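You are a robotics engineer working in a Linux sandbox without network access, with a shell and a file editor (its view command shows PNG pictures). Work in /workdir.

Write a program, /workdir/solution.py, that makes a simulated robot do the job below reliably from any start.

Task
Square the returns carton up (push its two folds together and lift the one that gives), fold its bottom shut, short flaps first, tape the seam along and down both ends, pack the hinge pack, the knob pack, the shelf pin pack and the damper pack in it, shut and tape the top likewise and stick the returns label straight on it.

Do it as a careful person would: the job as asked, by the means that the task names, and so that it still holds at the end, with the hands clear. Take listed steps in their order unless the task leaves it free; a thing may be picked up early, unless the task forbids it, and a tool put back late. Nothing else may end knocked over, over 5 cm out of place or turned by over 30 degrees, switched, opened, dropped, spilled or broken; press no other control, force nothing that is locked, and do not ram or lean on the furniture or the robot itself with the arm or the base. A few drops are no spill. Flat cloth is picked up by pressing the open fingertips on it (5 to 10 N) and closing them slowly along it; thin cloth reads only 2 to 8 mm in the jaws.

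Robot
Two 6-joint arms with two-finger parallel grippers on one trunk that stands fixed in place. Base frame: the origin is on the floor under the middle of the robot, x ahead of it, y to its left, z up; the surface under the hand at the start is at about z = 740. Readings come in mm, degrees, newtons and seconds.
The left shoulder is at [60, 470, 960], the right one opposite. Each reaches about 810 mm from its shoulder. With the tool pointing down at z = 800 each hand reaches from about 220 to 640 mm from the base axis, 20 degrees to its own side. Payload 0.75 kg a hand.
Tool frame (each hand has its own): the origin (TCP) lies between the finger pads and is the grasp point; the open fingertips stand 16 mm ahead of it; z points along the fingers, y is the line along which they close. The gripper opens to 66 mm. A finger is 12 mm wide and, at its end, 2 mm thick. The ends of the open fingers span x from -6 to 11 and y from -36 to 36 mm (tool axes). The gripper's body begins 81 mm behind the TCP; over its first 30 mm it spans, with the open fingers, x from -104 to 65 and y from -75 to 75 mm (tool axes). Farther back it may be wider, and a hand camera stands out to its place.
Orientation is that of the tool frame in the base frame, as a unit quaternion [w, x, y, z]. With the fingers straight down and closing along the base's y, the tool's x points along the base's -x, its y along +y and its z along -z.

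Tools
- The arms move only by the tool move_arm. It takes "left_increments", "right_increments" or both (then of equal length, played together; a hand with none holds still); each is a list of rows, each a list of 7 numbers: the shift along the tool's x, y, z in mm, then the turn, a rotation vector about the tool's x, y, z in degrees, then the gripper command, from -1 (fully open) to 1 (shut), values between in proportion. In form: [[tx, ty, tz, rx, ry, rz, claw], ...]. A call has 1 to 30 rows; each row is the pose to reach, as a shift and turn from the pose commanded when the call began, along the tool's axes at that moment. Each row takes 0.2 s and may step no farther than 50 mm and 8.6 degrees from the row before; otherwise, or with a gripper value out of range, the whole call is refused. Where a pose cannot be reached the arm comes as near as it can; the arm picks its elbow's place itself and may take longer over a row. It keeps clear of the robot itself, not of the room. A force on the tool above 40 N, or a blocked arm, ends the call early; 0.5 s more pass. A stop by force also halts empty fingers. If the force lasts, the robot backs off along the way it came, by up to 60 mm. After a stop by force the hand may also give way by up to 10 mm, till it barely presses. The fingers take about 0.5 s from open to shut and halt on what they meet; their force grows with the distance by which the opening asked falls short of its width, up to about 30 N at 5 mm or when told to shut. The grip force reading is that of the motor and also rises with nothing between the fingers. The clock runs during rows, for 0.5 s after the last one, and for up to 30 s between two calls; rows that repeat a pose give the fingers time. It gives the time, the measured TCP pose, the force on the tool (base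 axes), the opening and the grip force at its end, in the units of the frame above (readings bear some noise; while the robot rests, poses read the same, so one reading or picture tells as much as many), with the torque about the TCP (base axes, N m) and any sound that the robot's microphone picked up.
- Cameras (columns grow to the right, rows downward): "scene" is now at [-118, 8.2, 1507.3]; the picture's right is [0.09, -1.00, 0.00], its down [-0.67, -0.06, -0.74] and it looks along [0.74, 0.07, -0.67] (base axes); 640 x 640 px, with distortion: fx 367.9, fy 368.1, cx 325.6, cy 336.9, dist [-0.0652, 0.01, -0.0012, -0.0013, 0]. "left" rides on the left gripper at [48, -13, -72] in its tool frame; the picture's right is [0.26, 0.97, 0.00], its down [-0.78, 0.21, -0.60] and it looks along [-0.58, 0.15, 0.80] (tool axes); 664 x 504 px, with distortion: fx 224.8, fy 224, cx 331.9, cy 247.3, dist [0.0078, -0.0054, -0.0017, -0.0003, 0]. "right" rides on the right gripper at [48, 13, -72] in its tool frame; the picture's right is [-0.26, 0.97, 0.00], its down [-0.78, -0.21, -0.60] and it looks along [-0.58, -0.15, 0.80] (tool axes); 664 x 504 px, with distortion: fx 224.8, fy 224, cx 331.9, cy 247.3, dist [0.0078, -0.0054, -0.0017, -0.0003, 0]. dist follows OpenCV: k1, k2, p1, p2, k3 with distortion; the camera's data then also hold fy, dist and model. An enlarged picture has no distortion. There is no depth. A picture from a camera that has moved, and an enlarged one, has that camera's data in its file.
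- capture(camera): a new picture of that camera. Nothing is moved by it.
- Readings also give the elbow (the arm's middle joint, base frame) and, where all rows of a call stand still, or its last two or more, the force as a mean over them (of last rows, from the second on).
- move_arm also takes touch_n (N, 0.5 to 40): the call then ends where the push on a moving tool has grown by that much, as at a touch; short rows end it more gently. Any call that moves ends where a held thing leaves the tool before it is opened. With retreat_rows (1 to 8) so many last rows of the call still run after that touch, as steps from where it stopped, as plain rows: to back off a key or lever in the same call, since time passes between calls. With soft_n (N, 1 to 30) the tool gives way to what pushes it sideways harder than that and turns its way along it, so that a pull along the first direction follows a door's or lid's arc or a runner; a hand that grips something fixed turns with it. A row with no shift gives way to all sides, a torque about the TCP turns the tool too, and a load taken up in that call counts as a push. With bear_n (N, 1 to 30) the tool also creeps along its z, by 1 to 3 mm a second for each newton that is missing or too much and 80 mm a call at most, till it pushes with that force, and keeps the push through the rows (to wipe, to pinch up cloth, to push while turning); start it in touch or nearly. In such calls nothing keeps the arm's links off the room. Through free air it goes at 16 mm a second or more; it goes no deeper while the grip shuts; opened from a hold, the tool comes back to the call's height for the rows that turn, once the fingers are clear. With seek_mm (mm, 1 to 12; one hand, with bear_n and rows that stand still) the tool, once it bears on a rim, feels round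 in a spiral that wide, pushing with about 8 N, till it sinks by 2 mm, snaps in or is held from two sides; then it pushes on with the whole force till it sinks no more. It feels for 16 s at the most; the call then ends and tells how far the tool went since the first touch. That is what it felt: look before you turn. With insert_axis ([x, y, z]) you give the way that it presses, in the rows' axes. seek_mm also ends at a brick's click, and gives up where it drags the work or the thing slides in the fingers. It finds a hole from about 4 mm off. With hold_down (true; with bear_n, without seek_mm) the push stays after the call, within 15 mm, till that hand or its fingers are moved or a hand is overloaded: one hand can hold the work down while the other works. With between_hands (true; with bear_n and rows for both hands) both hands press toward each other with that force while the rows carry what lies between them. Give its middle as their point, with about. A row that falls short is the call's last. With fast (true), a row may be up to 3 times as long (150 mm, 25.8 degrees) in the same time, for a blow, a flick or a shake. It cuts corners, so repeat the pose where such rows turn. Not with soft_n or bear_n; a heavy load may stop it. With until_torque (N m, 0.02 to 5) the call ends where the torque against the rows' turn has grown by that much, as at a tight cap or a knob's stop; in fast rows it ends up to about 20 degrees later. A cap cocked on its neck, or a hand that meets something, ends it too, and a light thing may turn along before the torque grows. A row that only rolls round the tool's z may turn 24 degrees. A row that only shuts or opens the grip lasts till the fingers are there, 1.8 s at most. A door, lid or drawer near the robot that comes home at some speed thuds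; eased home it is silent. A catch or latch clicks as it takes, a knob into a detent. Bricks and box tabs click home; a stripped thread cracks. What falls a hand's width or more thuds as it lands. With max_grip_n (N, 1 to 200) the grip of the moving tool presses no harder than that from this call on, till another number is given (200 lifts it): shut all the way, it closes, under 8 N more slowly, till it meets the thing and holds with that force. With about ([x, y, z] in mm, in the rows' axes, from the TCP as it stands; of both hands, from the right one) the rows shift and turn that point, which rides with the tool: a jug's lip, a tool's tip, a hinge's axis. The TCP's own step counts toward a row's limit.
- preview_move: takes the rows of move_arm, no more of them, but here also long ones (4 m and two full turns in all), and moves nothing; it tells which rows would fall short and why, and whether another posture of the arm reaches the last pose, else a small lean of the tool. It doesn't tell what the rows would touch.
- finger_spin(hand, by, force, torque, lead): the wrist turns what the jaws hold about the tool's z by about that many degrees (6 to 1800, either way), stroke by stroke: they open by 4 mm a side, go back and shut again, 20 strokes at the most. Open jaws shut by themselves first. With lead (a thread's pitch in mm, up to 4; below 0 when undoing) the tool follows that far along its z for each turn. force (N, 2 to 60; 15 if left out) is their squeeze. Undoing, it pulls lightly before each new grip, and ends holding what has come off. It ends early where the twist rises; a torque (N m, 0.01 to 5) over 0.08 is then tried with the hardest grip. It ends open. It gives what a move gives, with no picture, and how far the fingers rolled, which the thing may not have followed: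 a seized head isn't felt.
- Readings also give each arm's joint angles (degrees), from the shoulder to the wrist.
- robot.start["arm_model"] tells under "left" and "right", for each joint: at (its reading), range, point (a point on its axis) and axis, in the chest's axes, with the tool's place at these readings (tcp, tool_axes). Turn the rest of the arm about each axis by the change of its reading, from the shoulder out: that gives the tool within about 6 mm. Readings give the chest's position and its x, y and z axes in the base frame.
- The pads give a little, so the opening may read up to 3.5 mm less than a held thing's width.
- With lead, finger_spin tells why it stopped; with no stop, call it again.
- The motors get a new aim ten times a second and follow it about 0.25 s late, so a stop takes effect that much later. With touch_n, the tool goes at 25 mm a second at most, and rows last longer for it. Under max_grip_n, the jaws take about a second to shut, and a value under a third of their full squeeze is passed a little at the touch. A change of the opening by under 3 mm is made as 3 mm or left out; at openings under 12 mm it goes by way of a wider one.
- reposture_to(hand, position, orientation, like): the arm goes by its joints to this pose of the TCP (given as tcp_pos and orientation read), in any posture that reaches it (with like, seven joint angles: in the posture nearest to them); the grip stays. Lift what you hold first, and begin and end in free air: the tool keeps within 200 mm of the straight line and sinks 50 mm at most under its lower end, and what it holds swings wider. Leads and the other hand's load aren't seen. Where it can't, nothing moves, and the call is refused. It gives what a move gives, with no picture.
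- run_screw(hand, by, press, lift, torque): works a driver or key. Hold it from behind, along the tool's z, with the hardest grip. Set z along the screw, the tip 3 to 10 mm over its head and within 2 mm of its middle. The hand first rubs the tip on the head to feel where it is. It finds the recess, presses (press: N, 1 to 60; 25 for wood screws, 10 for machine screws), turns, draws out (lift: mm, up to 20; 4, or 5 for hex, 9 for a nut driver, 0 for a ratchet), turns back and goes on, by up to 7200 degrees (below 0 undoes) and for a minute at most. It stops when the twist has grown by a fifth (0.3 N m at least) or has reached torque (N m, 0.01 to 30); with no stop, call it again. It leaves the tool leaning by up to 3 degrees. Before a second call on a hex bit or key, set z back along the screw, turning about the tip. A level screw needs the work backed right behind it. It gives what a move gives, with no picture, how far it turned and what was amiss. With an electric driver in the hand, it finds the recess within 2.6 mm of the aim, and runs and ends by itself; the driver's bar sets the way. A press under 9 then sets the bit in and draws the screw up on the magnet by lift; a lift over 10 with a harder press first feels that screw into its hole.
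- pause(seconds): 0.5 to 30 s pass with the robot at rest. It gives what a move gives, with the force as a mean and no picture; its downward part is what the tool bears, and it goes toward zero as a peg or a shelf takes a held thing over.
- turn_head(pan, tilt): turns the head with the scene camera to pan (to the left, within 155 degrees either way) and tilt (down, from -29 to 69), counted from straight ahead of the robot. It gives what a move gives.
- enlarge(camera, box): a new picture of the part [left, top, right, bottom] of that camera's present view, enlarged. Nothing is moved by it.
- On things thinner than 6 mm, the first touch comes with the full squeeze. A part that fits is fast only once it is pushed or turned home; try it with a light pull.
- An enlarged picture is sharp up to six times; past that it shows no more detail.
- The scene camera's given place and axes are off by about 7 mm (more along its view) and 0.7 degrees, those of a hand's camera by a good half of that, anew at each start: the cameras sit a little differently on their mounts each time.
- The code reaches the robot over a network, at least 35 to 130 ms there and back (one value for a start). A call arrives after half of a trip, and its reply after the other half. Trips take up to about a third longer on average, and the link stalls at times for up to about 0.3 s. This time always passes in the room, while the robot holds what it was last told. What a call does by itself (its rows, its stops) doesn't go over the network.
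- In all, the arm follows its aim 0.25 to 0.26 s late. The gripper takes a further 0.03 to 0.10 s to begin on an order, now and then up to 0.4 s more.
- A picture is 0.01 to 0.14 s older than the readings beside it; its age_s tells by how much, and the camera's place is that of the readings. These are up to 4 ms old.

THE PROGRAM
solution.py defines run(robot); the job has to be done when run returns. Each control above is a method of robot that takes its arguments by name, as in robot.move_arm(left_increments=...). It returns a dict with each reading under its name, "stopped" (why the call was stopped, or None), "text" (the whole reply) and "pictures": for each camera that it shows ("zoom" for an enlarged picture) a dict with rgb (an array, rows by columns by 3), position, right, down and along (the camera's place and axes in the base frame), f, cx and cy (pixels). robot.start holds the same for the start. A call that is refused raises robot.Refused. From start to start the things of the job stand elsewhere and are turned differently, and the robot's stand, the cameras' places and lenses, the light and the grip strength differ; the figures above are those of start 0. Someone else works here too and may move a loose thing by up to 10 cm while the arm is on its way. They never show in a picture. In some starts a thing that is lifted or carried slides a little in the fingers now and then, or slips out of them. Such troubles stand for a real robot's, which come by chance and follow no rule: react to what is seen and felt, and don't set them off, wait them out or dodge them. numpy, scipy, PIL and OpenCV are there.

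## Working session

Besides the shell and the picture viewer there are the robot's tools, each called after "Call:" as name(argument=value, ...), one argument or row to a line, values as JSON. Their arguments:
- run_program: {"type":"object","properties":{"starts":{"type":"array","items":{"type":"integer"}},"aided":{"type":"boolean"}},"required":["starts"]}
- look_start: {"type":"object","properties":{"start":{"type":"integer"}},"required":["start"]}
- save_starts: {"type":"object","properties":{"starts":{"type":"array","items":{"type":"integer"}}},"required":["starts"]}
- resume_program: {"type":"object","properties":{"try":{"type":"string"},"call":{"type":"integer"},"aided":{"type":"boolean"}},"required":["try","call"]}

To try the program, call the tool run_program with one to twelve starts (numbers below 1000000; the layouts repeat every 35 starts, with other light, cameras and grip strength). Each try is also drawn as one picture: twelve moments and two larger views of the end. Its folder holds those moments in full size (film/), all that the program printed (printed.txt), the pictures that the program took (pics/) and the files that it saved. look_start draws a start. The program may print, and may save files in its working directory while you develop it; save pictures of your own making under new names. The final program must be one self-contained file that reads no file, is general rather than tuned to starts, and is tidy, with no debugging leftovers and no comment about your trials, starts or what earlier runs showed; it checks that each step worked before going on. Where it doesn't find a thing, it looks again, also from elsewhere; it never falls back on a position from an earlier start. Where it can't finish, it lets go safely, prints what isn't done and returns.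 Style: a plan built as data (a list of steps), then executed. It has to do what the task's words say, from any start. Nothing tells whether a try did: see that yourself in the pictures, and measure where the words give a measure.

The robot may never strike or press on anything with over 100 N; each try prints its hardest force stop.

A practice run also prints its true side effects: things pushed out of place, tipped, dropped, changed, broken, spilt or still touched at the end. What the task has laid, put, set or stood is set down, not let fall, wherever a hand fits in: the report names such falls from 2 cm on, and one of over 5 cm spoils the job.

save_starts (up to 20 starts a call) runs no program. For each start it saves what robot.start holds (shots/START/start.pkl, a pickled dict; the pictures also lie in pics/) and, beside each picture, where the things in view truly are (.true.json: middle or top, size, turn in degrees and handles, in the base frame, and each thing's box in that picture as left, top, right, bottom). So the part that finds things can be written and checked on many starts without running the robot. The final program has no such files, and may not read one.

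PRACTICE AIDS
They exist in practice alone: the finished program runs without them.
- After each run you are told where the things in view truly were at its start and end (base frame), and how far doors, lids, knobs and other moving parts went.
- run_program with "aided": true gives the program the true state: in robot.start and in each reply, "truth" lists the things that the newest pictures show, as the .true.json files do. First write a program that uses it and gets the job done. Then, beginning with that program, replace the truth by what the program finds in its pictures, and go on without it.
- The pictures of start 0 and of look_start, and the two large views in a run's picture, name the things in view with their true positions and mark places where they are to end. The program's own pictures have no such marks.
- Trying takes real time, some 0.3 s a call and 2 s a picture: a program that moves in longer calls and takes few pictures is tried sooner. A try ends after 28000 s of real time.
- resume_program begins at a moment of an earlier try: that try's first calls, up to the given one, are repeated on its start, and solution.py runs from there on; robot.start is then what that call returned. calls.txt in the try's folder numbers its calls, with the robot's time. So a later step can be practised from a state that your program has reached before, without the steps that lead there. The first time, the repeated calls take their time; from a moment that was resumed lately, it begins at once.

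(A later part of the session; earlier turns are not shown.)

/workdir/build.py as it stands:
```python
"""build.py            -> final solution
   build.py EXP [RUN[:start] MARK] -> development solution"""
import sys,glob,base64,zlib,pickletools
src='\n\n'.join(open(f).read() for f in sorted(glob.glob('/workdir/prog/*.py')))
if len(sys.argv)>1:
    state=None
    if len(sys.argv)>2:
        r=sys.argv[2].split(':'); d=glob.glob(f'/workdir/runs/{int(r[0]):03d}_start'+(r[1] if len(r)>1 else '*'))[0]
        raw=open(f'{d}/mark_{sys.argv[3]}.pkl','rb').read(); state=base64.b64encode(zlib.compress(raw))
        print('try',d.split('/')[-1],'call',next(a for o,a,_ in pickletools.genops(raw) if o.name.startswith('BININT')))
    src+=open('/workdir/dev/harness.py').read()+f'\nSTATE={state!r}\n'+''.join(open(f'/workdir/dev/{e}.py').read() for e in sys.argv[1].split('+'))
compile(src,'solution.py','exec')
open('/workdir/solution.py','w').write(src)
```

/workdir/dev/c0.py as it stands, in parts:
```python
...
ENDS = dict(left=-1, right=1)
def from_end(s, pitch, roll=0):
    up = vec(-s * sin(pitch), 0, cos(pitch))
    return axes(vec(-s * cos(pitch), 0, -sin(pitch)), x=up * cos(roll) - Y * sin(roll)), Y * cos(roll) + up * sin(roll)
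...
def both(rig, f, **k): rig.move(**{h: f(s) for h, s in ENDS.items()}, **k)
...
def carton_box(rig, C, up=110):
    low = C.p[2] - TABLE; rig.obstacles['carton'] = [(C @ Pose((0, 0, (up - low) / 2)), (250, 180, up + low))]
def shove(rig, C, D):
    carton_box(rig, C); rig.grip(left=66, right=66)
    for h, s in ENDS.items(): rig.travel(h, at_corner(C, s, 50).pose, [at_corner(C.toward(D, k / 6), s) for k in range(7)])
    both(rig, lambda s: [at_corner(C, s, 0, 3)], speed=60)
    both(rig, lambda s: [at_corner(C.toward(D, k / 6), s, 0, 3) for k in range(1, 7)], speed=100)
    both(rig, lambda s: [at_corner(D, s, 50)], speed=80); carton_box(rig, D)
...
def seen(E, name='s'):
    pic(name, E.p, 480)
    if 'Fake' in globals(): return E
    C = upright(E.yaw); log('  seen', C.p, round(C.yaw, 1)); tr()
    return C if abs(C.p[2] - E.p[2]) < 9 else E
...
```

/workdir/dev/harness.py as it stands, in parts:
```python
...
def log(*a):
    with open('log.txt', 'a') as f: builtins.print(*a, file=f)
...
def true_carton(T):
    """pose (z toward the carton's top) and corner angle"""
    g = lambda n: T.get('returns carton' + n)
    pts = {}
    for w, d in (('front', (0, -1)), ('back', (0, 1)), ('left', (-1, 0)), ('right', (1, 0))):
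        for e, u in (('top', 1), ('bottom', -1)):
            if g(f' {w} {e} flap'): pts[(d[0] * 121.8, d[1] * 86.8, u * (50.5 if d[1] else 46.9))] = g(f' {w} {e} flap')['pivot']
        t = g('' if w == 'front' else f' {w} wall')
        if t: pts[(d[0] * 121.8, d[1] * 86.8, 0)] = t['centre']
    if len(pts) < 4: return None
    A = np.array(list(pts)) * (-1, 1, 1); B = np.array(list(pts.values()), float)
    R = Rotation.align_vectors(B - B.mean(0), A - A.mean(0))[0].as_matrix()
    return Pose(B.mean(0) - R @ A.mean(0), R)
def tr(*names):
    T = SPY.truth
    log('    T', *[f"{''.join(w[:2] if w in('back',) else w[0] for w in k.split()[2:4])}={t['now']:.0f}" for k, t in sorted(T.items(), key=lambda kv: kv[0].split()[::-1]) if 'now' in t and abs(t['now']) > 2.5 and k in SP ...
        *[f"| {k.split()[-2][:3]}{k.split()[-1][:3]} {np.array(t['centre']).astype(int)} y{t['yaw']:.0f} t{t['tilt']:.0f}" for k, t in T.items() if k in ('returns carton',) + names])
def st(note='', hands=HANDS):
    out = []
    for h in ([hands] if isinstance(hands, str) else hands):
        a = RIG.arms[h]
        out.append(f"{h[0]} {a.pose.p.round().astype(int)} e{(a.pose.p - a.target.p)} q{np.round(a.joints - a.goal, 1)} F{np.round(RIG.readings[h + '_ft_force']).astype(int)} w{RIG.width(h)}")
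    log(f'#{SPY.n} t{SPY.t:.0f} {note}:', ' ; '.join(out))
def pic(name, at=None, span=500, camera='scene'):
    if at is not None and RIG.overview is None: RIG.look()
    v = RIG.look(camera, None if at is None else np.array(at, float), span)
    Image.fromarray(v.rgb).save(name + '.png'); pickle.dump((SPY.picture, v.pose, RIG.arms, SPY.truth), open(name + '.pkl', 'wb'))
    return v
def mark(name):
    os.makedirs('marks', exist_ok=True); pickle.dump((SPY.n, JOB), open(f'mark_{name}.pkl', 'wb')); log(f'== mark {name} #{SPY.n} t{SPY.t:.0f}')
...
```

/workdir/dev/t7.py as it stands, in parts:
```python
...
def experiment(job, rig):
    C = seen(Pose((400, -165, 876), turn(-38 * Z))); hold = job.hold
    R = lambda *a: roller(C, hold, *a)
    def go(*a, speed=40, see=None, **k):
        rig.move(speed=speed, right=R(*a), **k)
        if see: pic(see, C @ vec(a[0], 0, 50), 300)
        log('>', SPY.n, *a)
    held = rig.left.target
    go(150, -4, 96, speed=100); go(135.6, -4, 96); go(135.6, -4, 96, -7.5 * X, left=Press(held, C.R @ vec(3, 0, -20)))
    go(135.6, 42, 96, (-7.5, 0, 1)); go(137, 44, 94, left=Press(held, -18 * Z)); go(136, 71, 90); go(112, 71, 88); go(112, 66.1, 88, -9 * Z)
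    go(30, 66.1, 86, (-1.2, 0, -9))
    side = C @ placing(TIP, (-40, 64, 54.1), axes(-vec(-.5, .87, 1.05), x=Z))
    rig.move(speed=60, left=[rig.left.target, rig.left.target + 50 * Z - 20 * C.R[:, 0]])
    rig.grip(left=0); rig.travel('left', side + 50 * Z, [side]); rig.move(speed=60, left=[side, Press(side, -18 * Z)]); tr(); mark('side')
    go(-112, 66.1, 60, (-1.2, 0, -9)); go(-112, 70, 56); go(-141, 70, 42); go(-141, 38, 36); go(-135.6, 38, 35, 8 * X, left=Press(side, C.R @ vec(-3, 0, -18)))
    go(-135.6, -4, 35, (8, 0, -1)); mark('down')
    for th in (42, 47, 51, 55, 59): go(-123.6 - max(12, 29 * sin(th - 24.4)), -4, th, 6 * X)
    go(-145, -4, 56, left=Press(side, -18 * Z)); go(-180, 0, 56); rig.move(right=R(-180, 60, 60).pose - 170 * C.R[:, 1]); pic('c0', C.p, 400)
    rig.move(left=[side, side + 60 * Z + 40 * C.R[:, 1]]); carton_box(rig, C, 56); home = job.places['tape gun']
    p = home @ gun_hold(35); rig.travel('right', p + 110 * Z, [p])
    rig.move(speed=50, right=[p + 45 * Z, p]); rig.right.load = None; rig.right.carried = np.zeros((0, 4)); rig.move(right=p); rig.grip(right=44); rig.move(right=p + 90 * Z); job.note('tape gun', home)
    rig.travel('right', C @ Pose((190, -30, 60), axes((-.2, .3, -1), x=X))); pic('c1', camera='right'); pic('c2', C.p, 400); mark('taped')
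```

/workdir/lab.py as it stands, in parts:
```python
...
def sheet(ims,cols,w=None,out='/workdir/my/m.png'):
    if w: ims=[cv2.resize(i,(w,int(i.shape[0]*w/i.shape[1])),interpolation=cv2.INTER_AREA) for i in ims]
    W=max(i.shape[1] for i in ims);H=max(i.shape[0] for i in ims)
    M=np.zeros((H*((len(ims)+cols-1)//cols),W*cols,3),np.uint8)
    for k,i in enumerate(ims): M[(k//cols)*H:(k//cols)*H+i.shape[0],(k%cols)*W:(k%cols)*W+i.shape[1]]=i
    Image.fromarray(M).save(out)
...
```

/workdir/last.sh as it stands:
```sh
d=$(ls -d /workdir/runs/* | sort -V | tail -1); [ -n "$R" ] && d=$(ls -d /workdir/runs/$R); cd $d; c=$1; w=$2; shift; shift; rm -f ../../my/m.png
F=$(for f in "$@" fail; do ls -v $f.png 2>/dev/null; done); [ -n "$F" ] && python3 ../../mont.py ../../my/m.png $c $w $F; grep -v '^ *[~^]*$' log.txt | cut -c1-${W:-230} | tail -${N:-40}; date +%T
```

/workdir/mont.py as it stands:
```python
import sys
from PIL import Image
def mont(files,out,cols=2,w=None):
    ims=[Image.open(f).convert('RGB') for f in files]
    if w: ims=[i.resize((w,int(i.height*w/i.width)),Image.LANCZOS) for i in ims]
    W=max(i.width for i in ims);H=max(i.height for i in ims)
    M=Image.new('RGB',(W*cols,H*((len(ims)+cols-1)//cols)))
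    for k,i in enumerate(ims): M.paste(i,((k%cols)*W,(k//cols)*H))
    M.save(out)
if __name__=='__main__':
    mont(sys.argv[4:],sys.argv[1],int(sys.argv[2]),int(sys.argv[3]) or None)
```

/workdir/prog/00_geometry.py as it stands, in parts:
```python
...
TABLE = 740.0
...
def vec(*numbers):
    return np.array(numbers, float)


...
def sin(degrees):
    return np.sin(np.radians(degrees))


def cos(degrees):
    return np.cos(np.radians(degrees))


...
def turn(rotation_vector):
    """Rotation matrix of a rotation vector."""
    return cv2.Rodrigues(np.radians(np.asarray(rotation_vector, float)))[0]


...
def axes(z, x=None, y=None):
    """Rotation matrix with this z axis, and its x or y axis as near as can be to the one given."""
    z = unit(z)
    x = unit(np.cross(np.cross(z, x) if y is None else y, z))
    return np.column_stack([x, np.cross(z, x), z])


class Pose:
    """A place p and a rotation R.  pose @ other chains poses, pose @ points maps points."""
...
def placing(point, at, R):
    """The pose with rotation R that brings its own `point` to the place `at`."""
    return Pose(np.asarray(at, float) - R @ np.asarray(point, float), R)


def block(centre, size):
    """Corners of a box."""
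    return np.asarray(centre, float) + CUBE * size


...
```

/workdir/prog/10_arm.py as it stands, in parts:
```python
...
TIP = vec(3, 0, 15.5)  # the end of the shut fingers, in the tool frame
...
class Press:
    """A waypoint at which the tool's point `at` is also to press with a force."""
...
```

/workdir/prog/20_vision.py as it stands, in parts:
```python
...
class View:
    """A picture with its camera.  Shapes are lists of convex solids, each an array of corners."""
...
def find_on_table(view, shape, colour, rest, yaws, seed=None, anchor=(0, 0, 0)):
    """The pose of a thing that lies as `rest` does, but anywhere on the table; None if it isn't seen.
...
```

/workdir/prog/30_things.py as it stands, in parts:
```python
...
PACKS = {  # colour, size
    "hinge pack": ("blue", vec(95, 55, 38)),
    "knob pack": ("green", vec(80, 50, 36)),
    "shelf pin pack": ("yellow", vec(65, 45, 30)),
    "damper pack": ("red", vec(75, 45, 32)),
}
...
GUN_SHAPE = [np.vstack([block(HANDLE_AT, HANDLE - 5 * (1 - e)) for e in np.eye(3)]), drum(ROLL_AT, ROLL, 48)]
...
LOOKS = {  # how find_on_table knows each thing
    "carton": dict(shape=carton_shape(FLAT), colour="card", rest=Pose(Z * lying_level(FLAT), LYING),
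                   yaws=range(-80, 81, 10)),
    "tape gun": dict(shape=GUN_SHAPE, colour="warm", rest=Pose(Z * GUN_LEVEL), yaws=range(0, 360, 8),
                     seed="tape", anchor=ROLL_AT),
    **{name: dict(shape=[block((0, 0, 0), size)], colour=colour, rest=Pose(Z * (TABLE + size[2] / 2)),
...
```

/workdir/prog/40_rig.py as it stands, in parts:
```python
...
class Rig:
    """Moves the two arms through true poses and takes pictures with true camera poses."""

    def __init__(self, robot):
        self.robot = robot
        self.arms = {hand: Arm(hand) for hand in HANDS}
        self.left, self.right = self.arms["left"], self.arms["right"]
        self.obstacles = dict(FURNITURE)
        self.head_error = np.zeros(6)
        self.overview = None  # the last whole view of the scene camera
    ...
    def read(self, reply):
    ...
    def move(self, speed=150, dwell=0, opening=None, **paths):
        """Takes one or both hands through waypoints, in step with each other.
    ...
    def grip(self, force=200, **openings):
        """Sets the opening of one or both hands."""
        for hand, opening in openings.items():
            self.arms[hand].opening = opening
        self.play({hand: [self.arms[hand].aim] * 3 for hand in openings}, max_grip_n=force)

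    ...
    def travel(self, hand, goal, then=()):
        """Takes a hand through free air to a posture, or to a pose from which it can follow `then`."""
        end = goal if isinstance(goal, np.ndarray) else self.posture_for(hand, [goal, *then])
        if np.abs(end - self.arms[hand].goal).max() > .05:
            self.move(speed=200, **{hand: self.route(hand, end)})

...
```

```bash
cd /workdir && W=120 N=8 ./last.sh 3 400 'c?'; python3 my/grip.py 53 51 bgun | head -32 | sed 's/ F .*M / /'
```

```text
> 140 -135.6 -4 47 [6. 0. 0.]
> 141 -136.5850135473243 -4 51 [6. 0. 0.]
> 142 -138.36220105676077 -4 55 [6. 0. 0.]
> 143 -140.06746860653993 -4 59 [6. 0. 0.]
> 144 -145 -4 56
> 145 -180 0 56
    !! #151 right near table: -43
== mark taped #158 t356
05:23:59
119 rigid [148.1  -0.7  -5.2] 96.1 true [148.   -0.4  -5.1] rot [ 0.2  0.1 -0.1] -0.0 21.8 
120 rigid [135.7  -0.5  -4.6] 96.2 true [136.4  -0.3  -4.5] rot [-0.3  0.1  0. ] -0.21 21.8 
121 rigid [115.   -1.7  -1.3] 100.7 true [134.8  -1.   -8.8] rot [-0.6  0.2  6.4] 2.24 23.5 
122 rigid [114.1  -1.4  45. ] 100.6 true [136.2  -0.5  37.4] rot [-0.1 -0.   7.1] 2.69 23.5 rip
123 rigid [136.6  -1.   42.1] 94.2 true [140.1  -0.9  39.1] rot [0.  0.2 1. ] -0.18 21.8 
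124 rigid [134.5  -1.4  69.6] 90.6 true [137.7  -0.7  66.8] rot [0.8 0.1 0.8] -0.09 21.8 
125 rigid [112.6  -0.8  69.7] 88.3 true [115.7  -0.   66.9] rot [0.4 0.2 0.8] -0.2 21.8 
126 rigid [112.4  -2.   66.7] 87.8 true [115.9  -2.8  64.6] rot [-0.5 -0.2  0.8] -0.17 21.8 rip
127 rigid [28.7 -3.2 66.4] 86.2 true [31.5 -4.7 64.9] rot [-0.1 -0.6  0.7] -0.18 21.8 rip, rip
132 rigid [-30.6   0.5  65. ] 71.0 true [-26.9  -2.   64.9] rot [-0.7 -0.8  1. ] 1.19 21.8 rip, rip
133 rigid [-109.8   -3.2   63.3] 58.9 true [-103.    -5.8   64.9] rot [-0.1 -1.   2.1] 1.33 21.8 rip, rip
134 rigid [-112.6   -0.2   68.7] 56.5 true [-112.1   -0.6   67.3] rot [ 0.  -0.5  0.1] -0.35 21.8 
135 rigid [-143.    -0.3   67.2] 42.8 true [-140.2   -2.    67.2] rot [ 0.3 -0.8  0.9] -0.43 21.8 
136 rigid [-139.5   -3.    33. ] 36.1 true [-137.4   -4.4   32.7] rot [-0.6 -0.4  0.5] -0.33 21.8 
137 rigid [-124.8   -1.2   47.1] 30.6 true [-136.8   -3.    32.5] rot [ 0.1 -1.1 -5.8] -2.35 23.1 rip
138 rigid [-125.1    0.2    5.5] 30.9 true [-138.1   -0.9  -10.5] rot [ 0.1 -0.9 -6.2] -1.55 23.1 rip
139 rigid [-123.6   -0.9    1.5] 38.7 true [-138.5   -2.2  -12.5] rot [ 0.4 -1.  -6.1] -1.62 23.1 
140 rigid [-122.6   -1.2    1.1] 43.6 true [-139.1   -2.5  -11.8] rot [ 0.6 -1.  -6.3] -1.93 23.1 snap
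141 rigid [-123.3   -1.1    1.3] 47.4 true [-139.2   -1.8   -9.5] rot [ 0.4 -0.8 -5.8] -2.01 23.1 
142 rigid [-123.8   -1.5    4.3] 50.6 true [-140.1   -2.2   -5.7] rot [-0.9 -0.5 -5.8] -1.55 23.1 
143 rigid [-124.7    0.8    6.2] 54.2 true [-142.6   -1.6   -3. ] rot [-0.7 -1.1 -6.1] -1.47 23.1 
144 rigid [-147.6   -1.8   -6.8] 56.7 true [-165.7   -4.2  -14.8] rot [-0.5 -1.  -6.1] -0.26 23.1 
145 rigid [-181.    -0.7   -1.8] 56.5 true [-199.3   -3.6  -10. ] rot [-0.1 -1.1 -5.9] -0.15 23.1 
146 rigid [-179.6 -169.7   60.8] 60.2 true [-199.4 -169.3   53.8] rot [-0.4 -0.  -6.3] 0.06 23.1 
149 rigid [ -8.7 -13.  175. ] 115.7 true [ -7.5  -7.6 175.6] rot [-0.6  0.3 -0.4] 0.27 21.8 
150 rigid [ 416.1 -167.5  -39.9] 20.2 true [ 422.2 -168.   -40.9] rot [ 0.5  0.1 -0.8] -0.04 21.8 
151 rigid [ 416.5 -165.7 -146.7] 19.7 true [ 420.9 -161.6 -107.9] rot [ -0.  -12.5   0.6] 0.08 21.8 
152 rigid [ 417.3 -165.5 -147.9] 19.5 true [ 422.3 -163.4 -108.7] rot [  0.9 -12.7   0.2] 0.01 21.8 
153 rigid [ 415.7 -166.3 -150.6] 20.2 true [ 421.7 -162.7 -107.3] rot [ -0.1 -14.    0.2] -0.05 43.9 
154 rigid [ 415.1 -169.   -61. ] 20.2 true [ 421.7 -162.8 -104. ] rot [ -0.4 -14.2   0.6] -0.21 43.9 
155 rigid [ 118.9  -68.5 -104.1] 127.2 true [ 404.1 -133.8  -89.4] rot [  83.1   18.6 -117.1] -0.4 43.9 
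```

View /workdir/my/m.png

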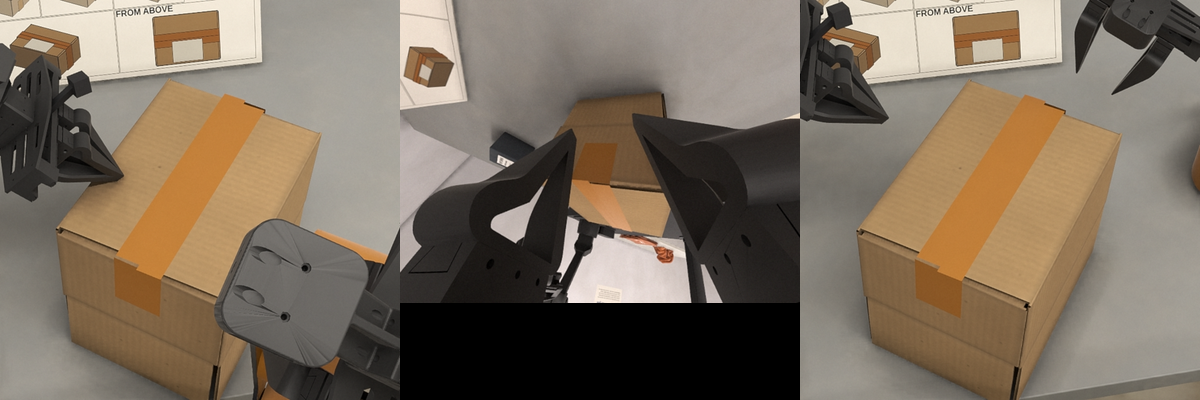

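```bash
cd /workdir && sed -n '1,6p' dev/t7.py | head -5 >> dev/c0.py && cat >> lab.py <<'E'
def truth_of(n):
    T={}
    for f in _g.glob(f'/workdir/shots/{n}/pics/*.true.json'):
        d=json.load(open(f)); d=d if isinstance(d,list) else d.get('things',d)
        for t in d: T[t['name']]=t
    return T
E
python3 - <<'E'
exec(open('/workdir/lab.py').read())
ims=[]
S=.2
def px(p): p=np.array(p,float); return np.stack([(520-p[...,1])*S,(820-p[...,0])*S],-1)
for n in range(35):
    T=truth_of(n); im=np.full((150,270,3),255,np.uint8)
    def poly(pts,c): cv2.fillConvexPoly(im,cv2.convexHull((px(pts)*8).astype(np.int32)),c,cv2.LINE_AA,3)
    def thing(k,size,c,off=(0,0,0)):
        if k in T: poly(Pose(T[k]['centre'],turn(T[k]['yaw']*Z))@block(off,size),c)
    poly(block((100,0,0),(145,1400,1)),(200,200,200))
    thing('returns carton',(410,274,1),(200,160,110),(85,0,0))
    for k,c in zip(PACKS,((0,0,255),(0,160,0),(230,200,0),(255,0,0))): thing(k,PACKS[k][1],c)
    thing('label feeder',(120,118,1),(40,40,40))
    s=pickle.load(open(f'shots/{n}/start.pkl','rb')); v=View(s['pictures']['scene']); g=find_on_table(v,**LOOKS['tape gun'])
    if g:
        for so in GUN_SHAPE+[block((-25,12,0),(80,52,54))]: poly(g@so,(255,120,0))
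    for y in (470,-470): cv2.circle(im,tuple(px((60,y)).astype(int)),int(595*S),(120,120,255),1)
    cv2.putText(im,str(n)+(f' {(g@vec(-141.5,50,0))[:2].astype(int)} {g.yaw:.0f}' if g else ''),(3,12),0,.4,(0,0,0)); im[-1]=0; im[:,-1]=0
    ims.append(im)
sheet(ims,6)
E
```

```text
(no output)
```

View /workdir/my/m.png

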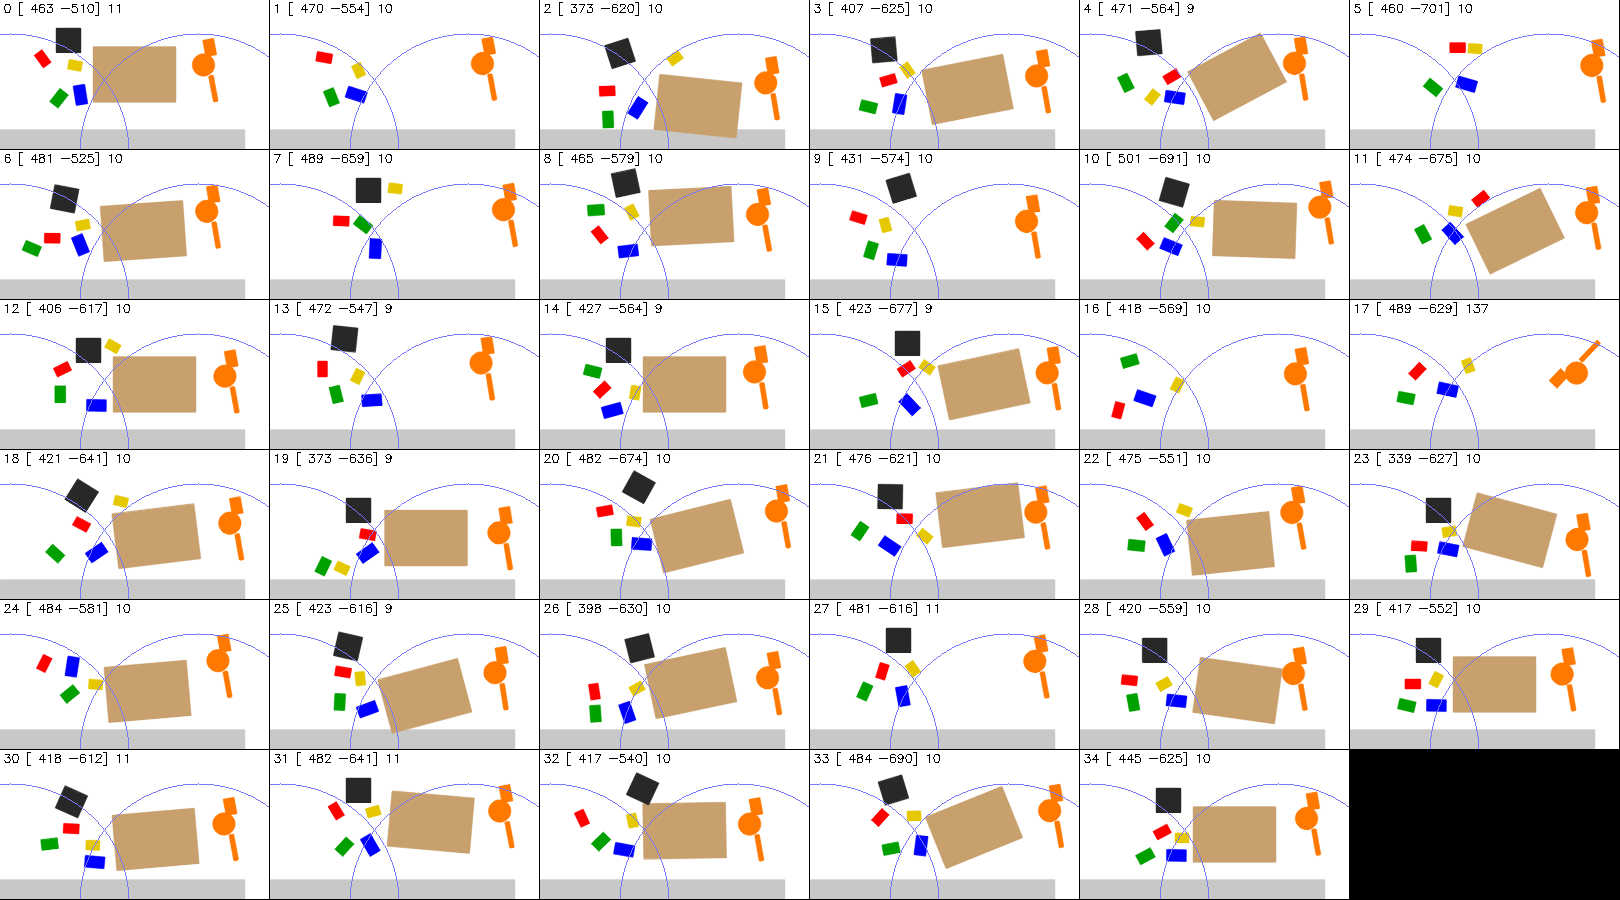

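```bash
cd /workdir && cat > dev/l1.py <<'E'
def lab():
    log('   label', *[f"{k}={v}" for k, v in SPY.truth['returns label'].items() if k not in ('name', 'box', 'size')], [k for k in SPY.fresh if 'label' in k])
def experiment(job, rig):
    C = seen(Pose((400, -165, 876), turn(-38 * Z)))
    D = Pose((385, -85, C.p[2]), turn(-90 * Z)); shove(rig, C, D); C = seen(D, 'b0'); carton_box(rig, C, 56); job.C = C; mark('shoved')
    L = job.places['label']; pinch = placing((3, 0, 9), (-48, 0, 0), axes((cos(27), 0, -sin(27)), x=-Y))
    rig.grip(left=34); rig.travel('left', L @ (pinch + (-35, 0, 15)), [L @ pinch]); pic('b1', camera='left')
    rig.move(speed=40, left=[L @ (pinch - 20 * X), L @ pinch]); st('at', 'left'); pic('b2', L.p, 250); lab(); mark('at')
    rig.grip(left=0); st('shut', 'left'); pic('b3', camera='left'); lab()
    for k, d in enumerate((20, 50, 100)):
        rig.move(speed=30, left=L @ (pinch + (-d, 0, d * .5))); st(d, 'left'); pic(f'b{4 + k}', L.p - X * d, 300); lab()
    pic('b7', camera='left'); mark('got')
    G = C @ Pose((0, -44, 54.1)); rig.travel('left', G @ pinch + 70 * Z, [G @ pinch]); pic('b8', G.p + 40 * Z, 300); pic('b9', camera='left'); lab(); log((G + 70 * Z).p); mark('over')
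    rig.move(speed=40, left=G @ pinch + 6 * Z); pic('c0', G.p, 300); lab(); log(G.p)
E
python3 build.py c0+l1 53 taped && python3 dry.py | cut -c1-100 | grep -v '^>'
```

```text
try 053_start0 call 158
    !! #162 left wrist singular [39. 22. 94. -8.  3. 62.]
    !! #176 left near label: -7
    !! #183 left wrist singular [ 51.  11. 101.  80.  -4.  24.]
```

Call:
resume_program(
  try="053_start0",
  call=158,
  aided=true,
)

```text
start 0: the program ran to its end; ended at 412 s after 29 calls; force stops 0; side effects: returns label is still touched; picture: runs/054_start0/film.png
truly, at the start (base frame, mm): returns carton middle [450.0, -65.0, 742.0], turned -90.0 degrees; hinge pack middle [348.0, 120.0, 759.0], turned -171.0 degrees; returns carton inside top [405.0, -65.0, 828.0], turned -90.0 degrees; knob pack middle [331.0, 227.0, 758.0], turned 142.0 degrees; shelf pin pack middle [495.0, 147.0, 755.0], turned -100.0 degrees; damper pack middle [528.0, 309.0, 756.0], turned 36.0 degrees; returns label middle [595.0, 180.0, 815.0], turned -90.0 degrees; returns carton front bottom flap middle [356.0, -65.0, 742.0], turned to 0.0 degrees (shut 90.0, open 0.0); returns carton left bottom flap middle [360.0, -30.0, 749.0], turned to 0.0 degrees (shut 90.0, open 0.0); returns carton back bottom flap middle [356.0, -235.0, 752.0], turned to 0.0 degrees (shut 90.0, open 0.0); label feeder middle [621.0, 180.0, 777.0], turned -90.0 degrees; returns carton left wall middle [450.0, -30.0, 749.0], turned to 2.0 degrees (shut 90.0, open 0.0); returns carton back wall middle [450.0, -235.0, 752.0], turned to 178.0 degrees (shut 90.0, open 0.0); returns carton left top flap middle [540.0, -30.0, 749.0], turned to 0.0 degrees (shut 90.0, open 0.0); returns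 carton front top flap middle [544.0, -65.0, 742.0], turned to 0.0 degrees (shut 90.0, open 0.0); returns carton back top flap middle [544.0, -235.0, 752.0], turned to 0.0 degrees (shut 90.0, open 0.0)
truly, at the end (base frame, mm): returns carton middle [296.0, -91.0, 876.0], turned -87.0 degrees; hinge pack middle [349.0, 114.0, 759.0], turned -175.0 degrees; returns carton inside top [383.0, -86.0, 921.0], turned -87.0 degrees; knob pack middle [331.0, 227.0, 758.0], turned 142.0 degrees; shelf pin pack middle [495.0, 147.0, 755.0], turned -100.0 degrees; damper pack middle [528.0, 309.0, 756.0], turned 36.0 degrees; returns label middle [342.0, -89.0, 937.0], turned -176.0 degrees; returns carton left bottom flap middle [377.0, -11.0, 923.0], turned to 90.0 degrees (shut 90.0, open 0.0); returns carton front bottom flap middle [339.0, -89.0, 927.0], turned to 90.2 degrees (shut 90.0, open 0.0); returns carton right wall middle [390.0, -211.0, 876.0], turned to 87.8 degrees (shut 90.0, open 0.0); returns carton left wall middle [376.0, 33.0, 876.0], turned to 87.8 degrees (shut 90.0, open 0.0); returns carton back bottom flap middle [427.0, -90.0, 927.0], turned to 90.2 degrees (shut 90.0, open 0.0); returns carton right bottom flap middle [389.0, -168.0, 923.0], turned to 90.0 degrees (shut 90.0, open 0.0); returns carton right top flap middle [390.0, -211.0, 787.0], turned to 0.2 degrees (shut 90.0, open 0.0); returns carton back wall middle [470.0, -87.0, 876.0], turned to 92.2 degrees (shut 90.0, open 0.0); returns carton left top flap middle [376.0, 33.0, 787.0], turned to -0.2 degrees (shut 90.0, open 0.0)
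truly, parts that move: returns carton front bottom flap turns from 90 (shut) to 0 (open) degrees: 0 at the start, 0 to 90.3 on the way, 90.2 at the end; returns carton left bottom flap turns from 90 (shut) to 0 (open) degrees: 0 at the start, 0 to 90 on the way, 90 at the end; returns carton back bottom flap turns from 90 (shut) to 0 (open) degrees: 0 at the start, 0 to 90.3 on the way, 90.2 at the end; returns carton left wall turns from 90 (shut) to 0 (open) degrees: 2 at the start, 2 to 87.8 on the way, 87.8 at the end; returns carton back wall turns from 90 (shut) to 0 (open) degrees: 178 at the start, 92.2 to 178 on the way, 92.2 at the end; returns carton left top flap turns from 90 (shut) to 0 (open) degrees: 0 at the start, -0.2 to 0 on the way, -0.2 at the end; returns carton front top flap turns from 90 (shut) to 0 (open) degrees: 0 at the start, 0 to 1.5 on the way, 0.5 at the end; returns carton back top flap turns from 90 (shut) to 0 (open) degrees: 0 at the start, 0 to 0.6 on the way, 0.5 at the end
```

```bash
cd /workdir && W=200 N=28 ./last.sh 4 360 'b?' 'c?'
```

```text
  seen [ 399.7 -163.5  876.2] -37.9
    T bab=90 fb=90 lb=90 rb=90 lw=88 | retcar [ 345 -231  876] y-37 t90
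  seen [382.7 -87.5 876.3] -87.5
    T bab=90 fb=90 lb=90 rb=90 lw=88 | retcar [296 -89 876] y-87 t90
== mark shoved #167 t378
#172 t393 at: l [539 182 817] e[-0.1 -1.1 -2.3] q[ 0.1  0.4 -0.2 -0.2  0.   0. ] F[-4  3  2] w34.0
   label centre=[595.0, 180.0, 815.0] yaw=-90.0 tilt=0 foot_top_z=[814.0, 816.0] ['returns label', 'label feeder']
== mark at #173 t393
#174 t395 shut: l [542 180 826] e[ 2.9 -2.6  7.2] q[ 0.2 -0.2 -0.5 -0.3 -0.8  0.1] F[-12   6  13] w1.7
   label centre=[596.0, 180.0, 820.0] yaw=-89.0 tilt=0 foot_top_z=[815.0, 826.0] ['returns label', 'label feeder']
    !! #176 left near label: -7
#176 t397 20: l [519 183 829] e[-0.5 -0.4 -0.2] q[ 0.1  0.   0.1 -0.2 -0.1  0.5] F[ 4 -4 -5] w0.0
   label centre=[572.0, 182.0, 822.0] yaw=-89.0 tilt=16 foot_top_z=[812.0, 831.0] ['returns label', 'label feeder']
#178 t399 50: l [489 182 843] e[-0.1 -0.7 -1. ] q[ 0.1  0.2 -0.  -0.4 -0.1  0.8] F[ 4 -3 -5] w0.0
   label centre=[543.0, 182.0, 829.0] yaw=-89.0 tilt=14 foot_top_z=[815.0, 844.0] ['returns label', 'label feeder']
#180 t403 100: l [438 182 868] e[-1.2 -0.5 -0.8] q[ 0.2  0.   0.1  0.1 -0.  -0. ] F[ 4 -3 -4] w0.0
   label centre=[483.0, 183.0, 834.0] yaw=-89.0 tilt=41 foot_top_z=[799.0, 869.0] ['returns label', 'label feeder']
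== mark got #182 t403
   label centre=[339.0, -77.0, 970.0] yaw=-176.0 tilt=41 foot_top_z=[936.0, 1005.0] ['returns label']
[ 338.7  -89.4 1000.4]
== mark over #185 t409
   label centre=[342.0, -89.0, 937.0] yaw=-176.0 tilt=1 foot_top_z=[929.0, 946.0] ['returns label']
[338.7 -89.4 930.4]
05:32:07
```

View /workdir/my/m.png

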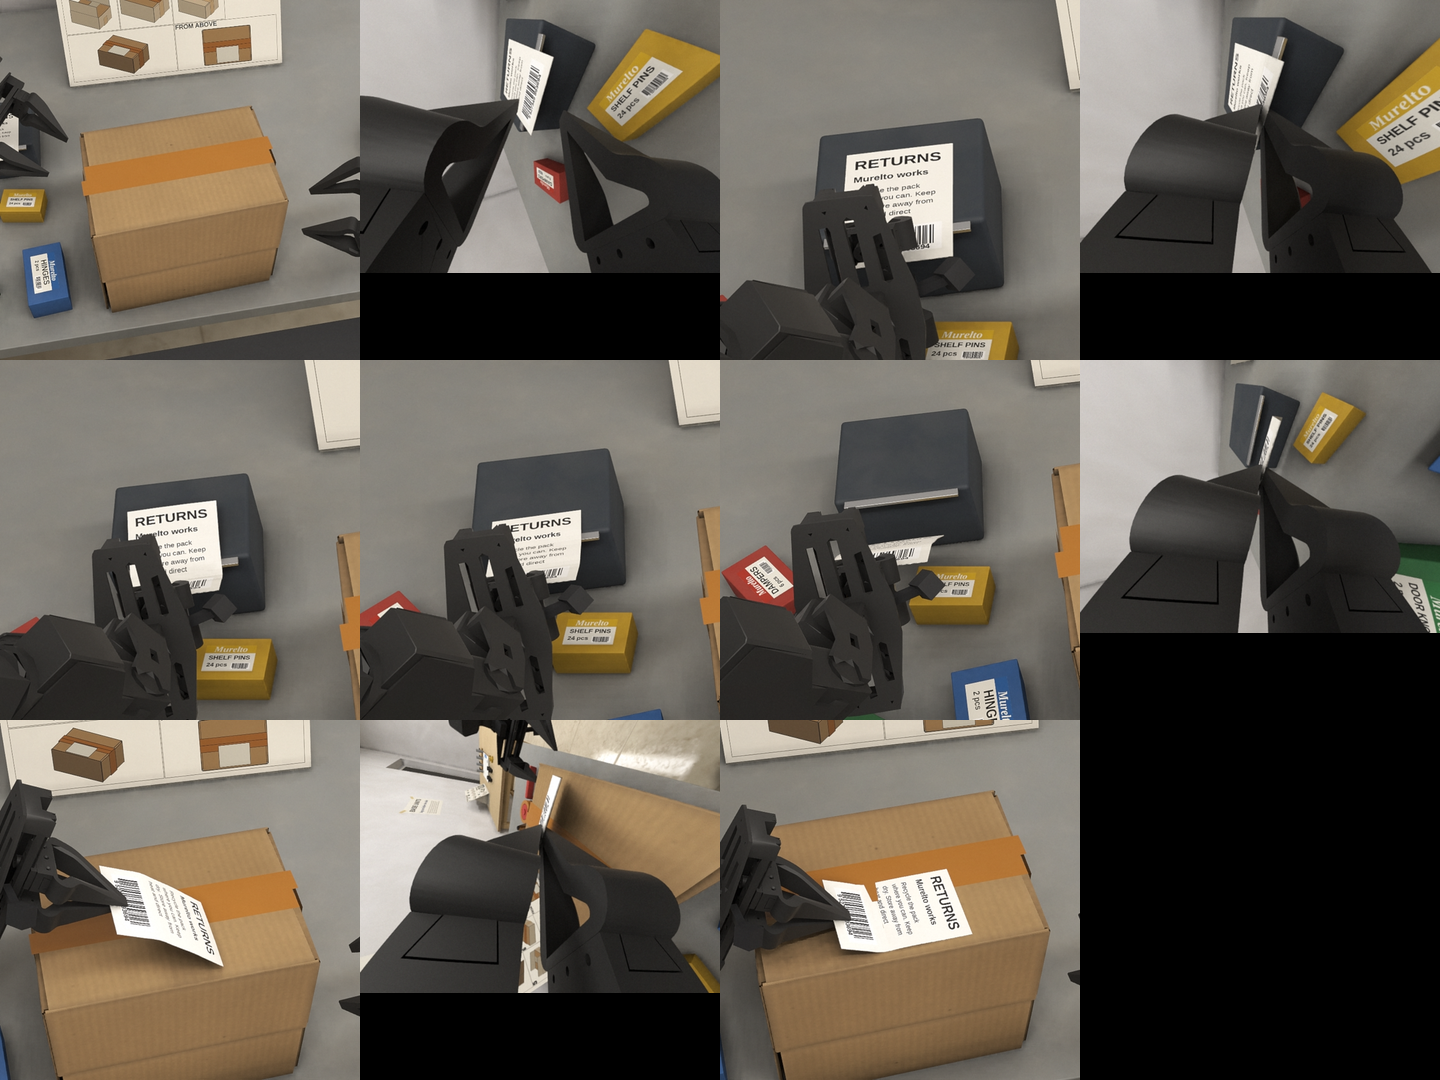

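```bash
cd /workdir && cat >> dev/c0.py <<'E'
def lab():
    log('   label', *[f"{k}={v}" for k, v in SPY.truth['returns label'].items() if k not in ('name', 'box', 'size')], [k for k in SPY.fresh if 'label' in k])
def clamp(C, s, gap=0, F=0, z=-18):
    e = C.R[:, 0]
    R = C.R @ from_end(s, 16 * C.R[2, 2])[0] if s > 0 else axes(e * cos(18) - Z * sin(18), x=-Z)
    return Press(placing(TIP, C @ vec(s * (124.5 + gap), 0, z), R), -s * F * e)
E
cat > dev/l2.py <<'E'
def experiment(job, rig):
    pic('s'); C = job.C; pinch = placing((3, 0, 9), (-48, 0, 0), axes((cos(27), 0, -sin(27)), x=-Y)); G = C @ Pose((0, -44, 54.1))
    rig.move(speed=40, left=G @ pinch + 4 * Z); lab()
    def dab(x, h=0, F=0): return Press(G @ placing(TIP, (x, 0, h), from_end(1, 72)[0] @ turn(180 * Z)), -F * Z)
    rig.grip(right=44); rig.travel('right', dab(40, 40).pose); rig.move(speed=50, right=[dab(40, 2), dab(40, 0, 12)]); st('press'); pic('b0', G.p, 300); lab()
    rig.grip(left=10); st('open', 'left'); lab(); rig.move(speed=30, left=G @ (pinch + (-30, 0, 10))); st('out', 'left'); pic('b1', G.p, 300); lab()
    rig.move(left=G @ (pinch + (-130, 0, 40))); rig.move(right=dab(40, 30)); pic('b2', G.p, 200); lab()
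    for x in (0, -40): rig.move(speed=70, dwell=2, right=[dab(x, 15), dab(x, 2), dab(x, 0, 12)]); rig.move(right=[dab(x, 2), dab(x, 15)]); lab()
    rig.move(right=dab(120, 60)); pic('b3', G.p, 200); mark('labelled')
    def at(a): return Pose(vec(*C.p[:2], TABLE + 88.6 * sin(a) + max(137 * cos(a), -54.1 * cos(a)) + 15), C.R @ turn(a * X))
    A = range(0, 181, 10); rig.grip(left=0, right=66)
    for h, s in ENDS.items(): rig.travel(h, clamp(C, s, 70).pose, [clamp(at(a), s) for a in A]); pic('c' + h, camera=h)
    mark('flip')
    both(rig, lambda s: [clamp(C, s), clamp(C, s, 0, 10)], speed=60, dwell=2); st('clamp'); tr()
    both(rig, lambda s: [clamp(at(a), s, 0, 10) for a in A[:10]], speed=100); st('half'); tr(); pic('b6', C.p, 500); lab()
    both(rig, lambda s: [clamp(at(a), s, 0, 10) for a in A[10:]], speed=100); U = at(180) - 15 * Z; both(rig, lambda s: clamp(U, s, 0, 10), speed=40); st('down'); tr(); pic('b7', C.p, 500)
    both(rig, lambda s: [clamp(U, s), clamp(U, s, 50)], speed=60); tr(); pic('b8', U.p, 500); mark('up')
E
python3 build.py c0+l2 54 over && python3 dry.py | cut -c1-100 | grep -v '^>'
```

```text
try 054_start0 call 185
    !! #205 left wrist singular [ 32.  15. 122.  32.   4.  -6.]
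```

Call:
resume_program(
  try="054_start0",
  call=185,
  aided=true,
)

```text
start 0: the program ran to its end; ended at 471 s after 32 calls; force stops 0; side effects: none; picture: runs/055_start0/film.png
truly, at the start (base frame, mm): returns carton middle [450.0, -65.0, 742.0], turned -90.0 degrees; hinge pack middle [348.0, 120.0, 759.0], turned -171.0 degrees; returns carton inside top [405.0, -65.0, 828.0], turned -90.0 degrees; knob pack middle [331.0, 227.0, 758.0], turned 142.0 degrees; shelf pin pack middle [495.0, 147.0, 755.0], turned -100.0 degrees; damper pack middle [528.0, 309.0, 756.0], turned 36.0 degrees; returns label middle [595.0, 180.0, 815.0], turned -90.0 degrees; returns carton front bottom flap middle [356.0, -65.0, 742.0], turned to 0.0 degrees (shut 90.0, open 0.0); returns carton left bottom flap middle [360.0, -30.0, 749.0], turned to 0.0 degrees (shut 90.0, open 0.0); returns carton back bottom flap middle [356.0, -235.0, 752.0], turned to 0.0 degrees (shut 90.0, open 0.0); label feeder middle [621.0, 180.0, 777.0], turned -90.0 degrees; returns carton left wall middle [450.0, -30.0, 749.0], turned to 2.0 degrees (shut 90.0, open 0.0); returns carton back wall middle [450.0, -235.0, 752.0], turned to 178.0 degrees (shut 90.0, open 0.0); returns carton left top flap middle [540.0, -30.0, 749.0], turned to 0.0 degrees (shut 90.0, open 0.0); returns carton front top flap middle [544.0, -65.0, 742.0], turned to 0.0 degrees (shut 90.0, open 0.0); returns carton back top flap middle [544.0, -235.0, 752.0], turned to 0.0 degrees (shut 90.0, open 0.0)
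truly, at the end (base frame, mm): returns carton middle [473.0, -85.0, 793.0], turned -90.0 degrees; hinge pack middle [349.0, 114.0, 759.0], turned -175.0 degrees; knob pack middle [331.0, 227.0, 758.0], turned 142.0 degrees; shelf pin pack middle [495.0, 147.0, 755.0], turned -100.0 degrees; damper pack middle [528.0, 309.0, 756.0], turned 36.0 degrees; returns carton right wall middle [386.0, -210.0, 793.0], turned to 87.7 degrees (shut 90.0, open 0.0); returns carton left wall middle [386.0, 33.0, 793.0], turned to 87.7 degrees (shut 90.0, open 0.0); returns carton left top flap middle [386.0, 34.0, 883.0], turned to -0.2 degrees (shut 90.0, open 0.0); returns carton right top flap middle [386.0, -210.0, 883.0], turned to 0.2 degrees (shut 90.0, open 0.0); returns carton right bottom flap middle [385.0, -167.0, 746.0], turned to 89.9 degrees (shut 90.0, open 0.0); returns carton left bottom flap middle [388.0, -10.0, 746.0], turned to 89.9 degrees (shut 90.0, open 0.0); returns carton back bottom flap middle [343.0, -92.0, 742.0], turned to 90.2 degrees (shut 90.0, open 0.0); returns carton back wall middle [299.0, -92.0, 792.0], turned to 92.3 degrees (shut 90.0, open 0.0); returns carton front bottom flap middle [430.0, -85.0, 742.0], turned to 90.2 degrees (shut 90.0, open 0.0); returns carton back top flap middle [300.0, -92.0, 886.0], turned to 0.6 degrees (shut 90.0, open 0.0); returns carton front top flap middle [472.0, -85.0, 887.0], turned to 0.5 degrees (shut 90.0, open 0.0)
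truly, parts that move: returns carton front bottom flap turns from 90 (shut) to 0 (open) degrees: 0 at the start, 0 to 90.2 on the way, 90.2 at the end; returns carton left bottom flap turns from 90 (shut) to 0 (open) degrees: 0 at the start, 0 to 90 on the way, 89.9 at the end; returns carton back bottom flap turns from 90 (shut) to 0 (open) degrees: 0 at the start, 0 to 90.3 on the way, 90.2 at the end; returns carton left wall turns from 90 (shut) to 0 (open) degrees: 2 at the start, 2 to 87.8 on the way, 87.7 at the end; returns carton back wall turns from 90 (shut) to 0 (open) degrees: 178 at the start, 92.2 to 178 on the way, 92.3 at the end; returns carton left top flap turns from 90 (shut) to 0 (open) degrees: 0 at the start, -0.2 to 0 on the way, -0.2 at the end; returns carton front top flap turns from 90 (shut) to 0 (open) degrees: 0 at the start, -0.3 to 1.1 on the way, 0.5 at the end; returns carton back top flap turns from 90 (shut) to 0 (open) degrees: 0 at the start, 0 to 0.6 on the way, 0.6 at the end
```

```bash
cd /workdir && W=200 N=28 ./last.sh 5 300 'b?' 'c*t'
```

```text
   label centre=[343.0, -89.0, 937.0] yaw=-175.0 tilt=0 foot_top_z=[929.0, 945.0] ['returns label']
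#190 t421 press: l [342 -35 945] e[ 2.3 -1.4  6.1] q[-0.2 -0.2 -0.3  1.1  0.3 -0. ] F[ 0 -2  6] w0.0 ; r [ 340 -132  946] e[-1.  -0.8  0.4] q[-0.1 -0.2  0.2  0.2  0.1 -0.3] F[-2 -4 18] w43.5
   label centre=[344.0, -89.0, 937.0] yaw=-175.0 tilt=0 foot_top_z=[929.0, 945.0] ['returns label']
#192 t422 open: l [341 -34 941] e[ 2.  -0.8  2.4] q[-0.2  0.1 -0.3  0.6  0.3  0.1] F[ 0 -2  4] w8.8
   label centre=[344.0, -88.0, 933.0] yaw=-175.0 tilt=0 foot_top_z=[929.0, 937.0] ['returns label']
#193 t424 out: l [338  -4 944] e[-0.3 -0.9 -0.2] q[ 0.1  0.2 -0.1  0.2  0.1  0.1] F[ 5 -5 -3] w10.2
   label centre=[344.0, -87.0, 930.0] yaw=-175.0 tilt=0 foot_top_z=[929.0, 931.0] ['returns label']
   label centre=[342.0, -88.0, 930.0] yaw=-175.0 tilt=0 foot_top_z=[929.0, 931.0] ['returns label']
   label centre=[341.0, -89.0, 930.0] yaw=-175.0 tilt=0 foot_top_z=[929.0, 931.0] ['returns label']
   label centre=[341.0, -89.0, 929.0] yaw=-175.0 tilt=0 foot_top_z=[929.0, 929.0] ['returns label']
== mark labelled #203 t438
== mark flip #209 t455
#210 t458 clamp: l [376  51 863] e[-0.8  0.1 -2.9] q[ 0.2  0.2  0.2  0.6  0.2 -0.3] F[-5 16  2] w0.0 ; r [ 388 -229  858] e[-1.2 -0.9 -1.3] q[-0.1  0.1  0.2 -0.1  0.1 -0.2] F[ -4 -14   3] w66.0
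    T bab=90 fb=90 lb=90 rb=90 lw=88 | retcar [295 -92 876] y-85 t90
#211 t462 half: l [394  52 849] e[-0.7  0.9 -2.1] q[-0.   0.1  0.1 -0.3  0.2  0.2] F[-4 16  3] w0.0 ; r [ 407 -226  842] e[-2.5  0.9 -1.7] q[ 0.2  0.   0.4  0.1 -0.2  0. ] F[ -3 -13   2] w66.0
    T bab=90 fb=90 lb=90 rb=90 lw=88 | retcar [379 -88 752] y-88 t2
   label centre=[327.0, -87.0, 798.0] yaw=-96.0 tilt=89 foot_top_z=[757.0, 840.0] ['returns label']
#214 t468 down: l [375  51 819] e[-1.6 -0.2 -0.6] q[ 0.1 -0.1  0.2 -0.   0.1 -0.1] F[-4 15  3] w0.0 ; r [ 388 -227  821] e[-0.8 -1.3  1.6] q[-0.2 -0.3  0.4 -0.   0.2 -0.2] F[ -5 -18   9] w66.0
    T bab=90 fb=90 lb=90 rb=90 lw=88 | retcar [471 -85 793] y-90 t90
    T bab=90 fb=90 lb=90 rb=90 lw=88 | retcar [473 -85 793] y-90 t90
== mark up #217 t471
05:37:08
```

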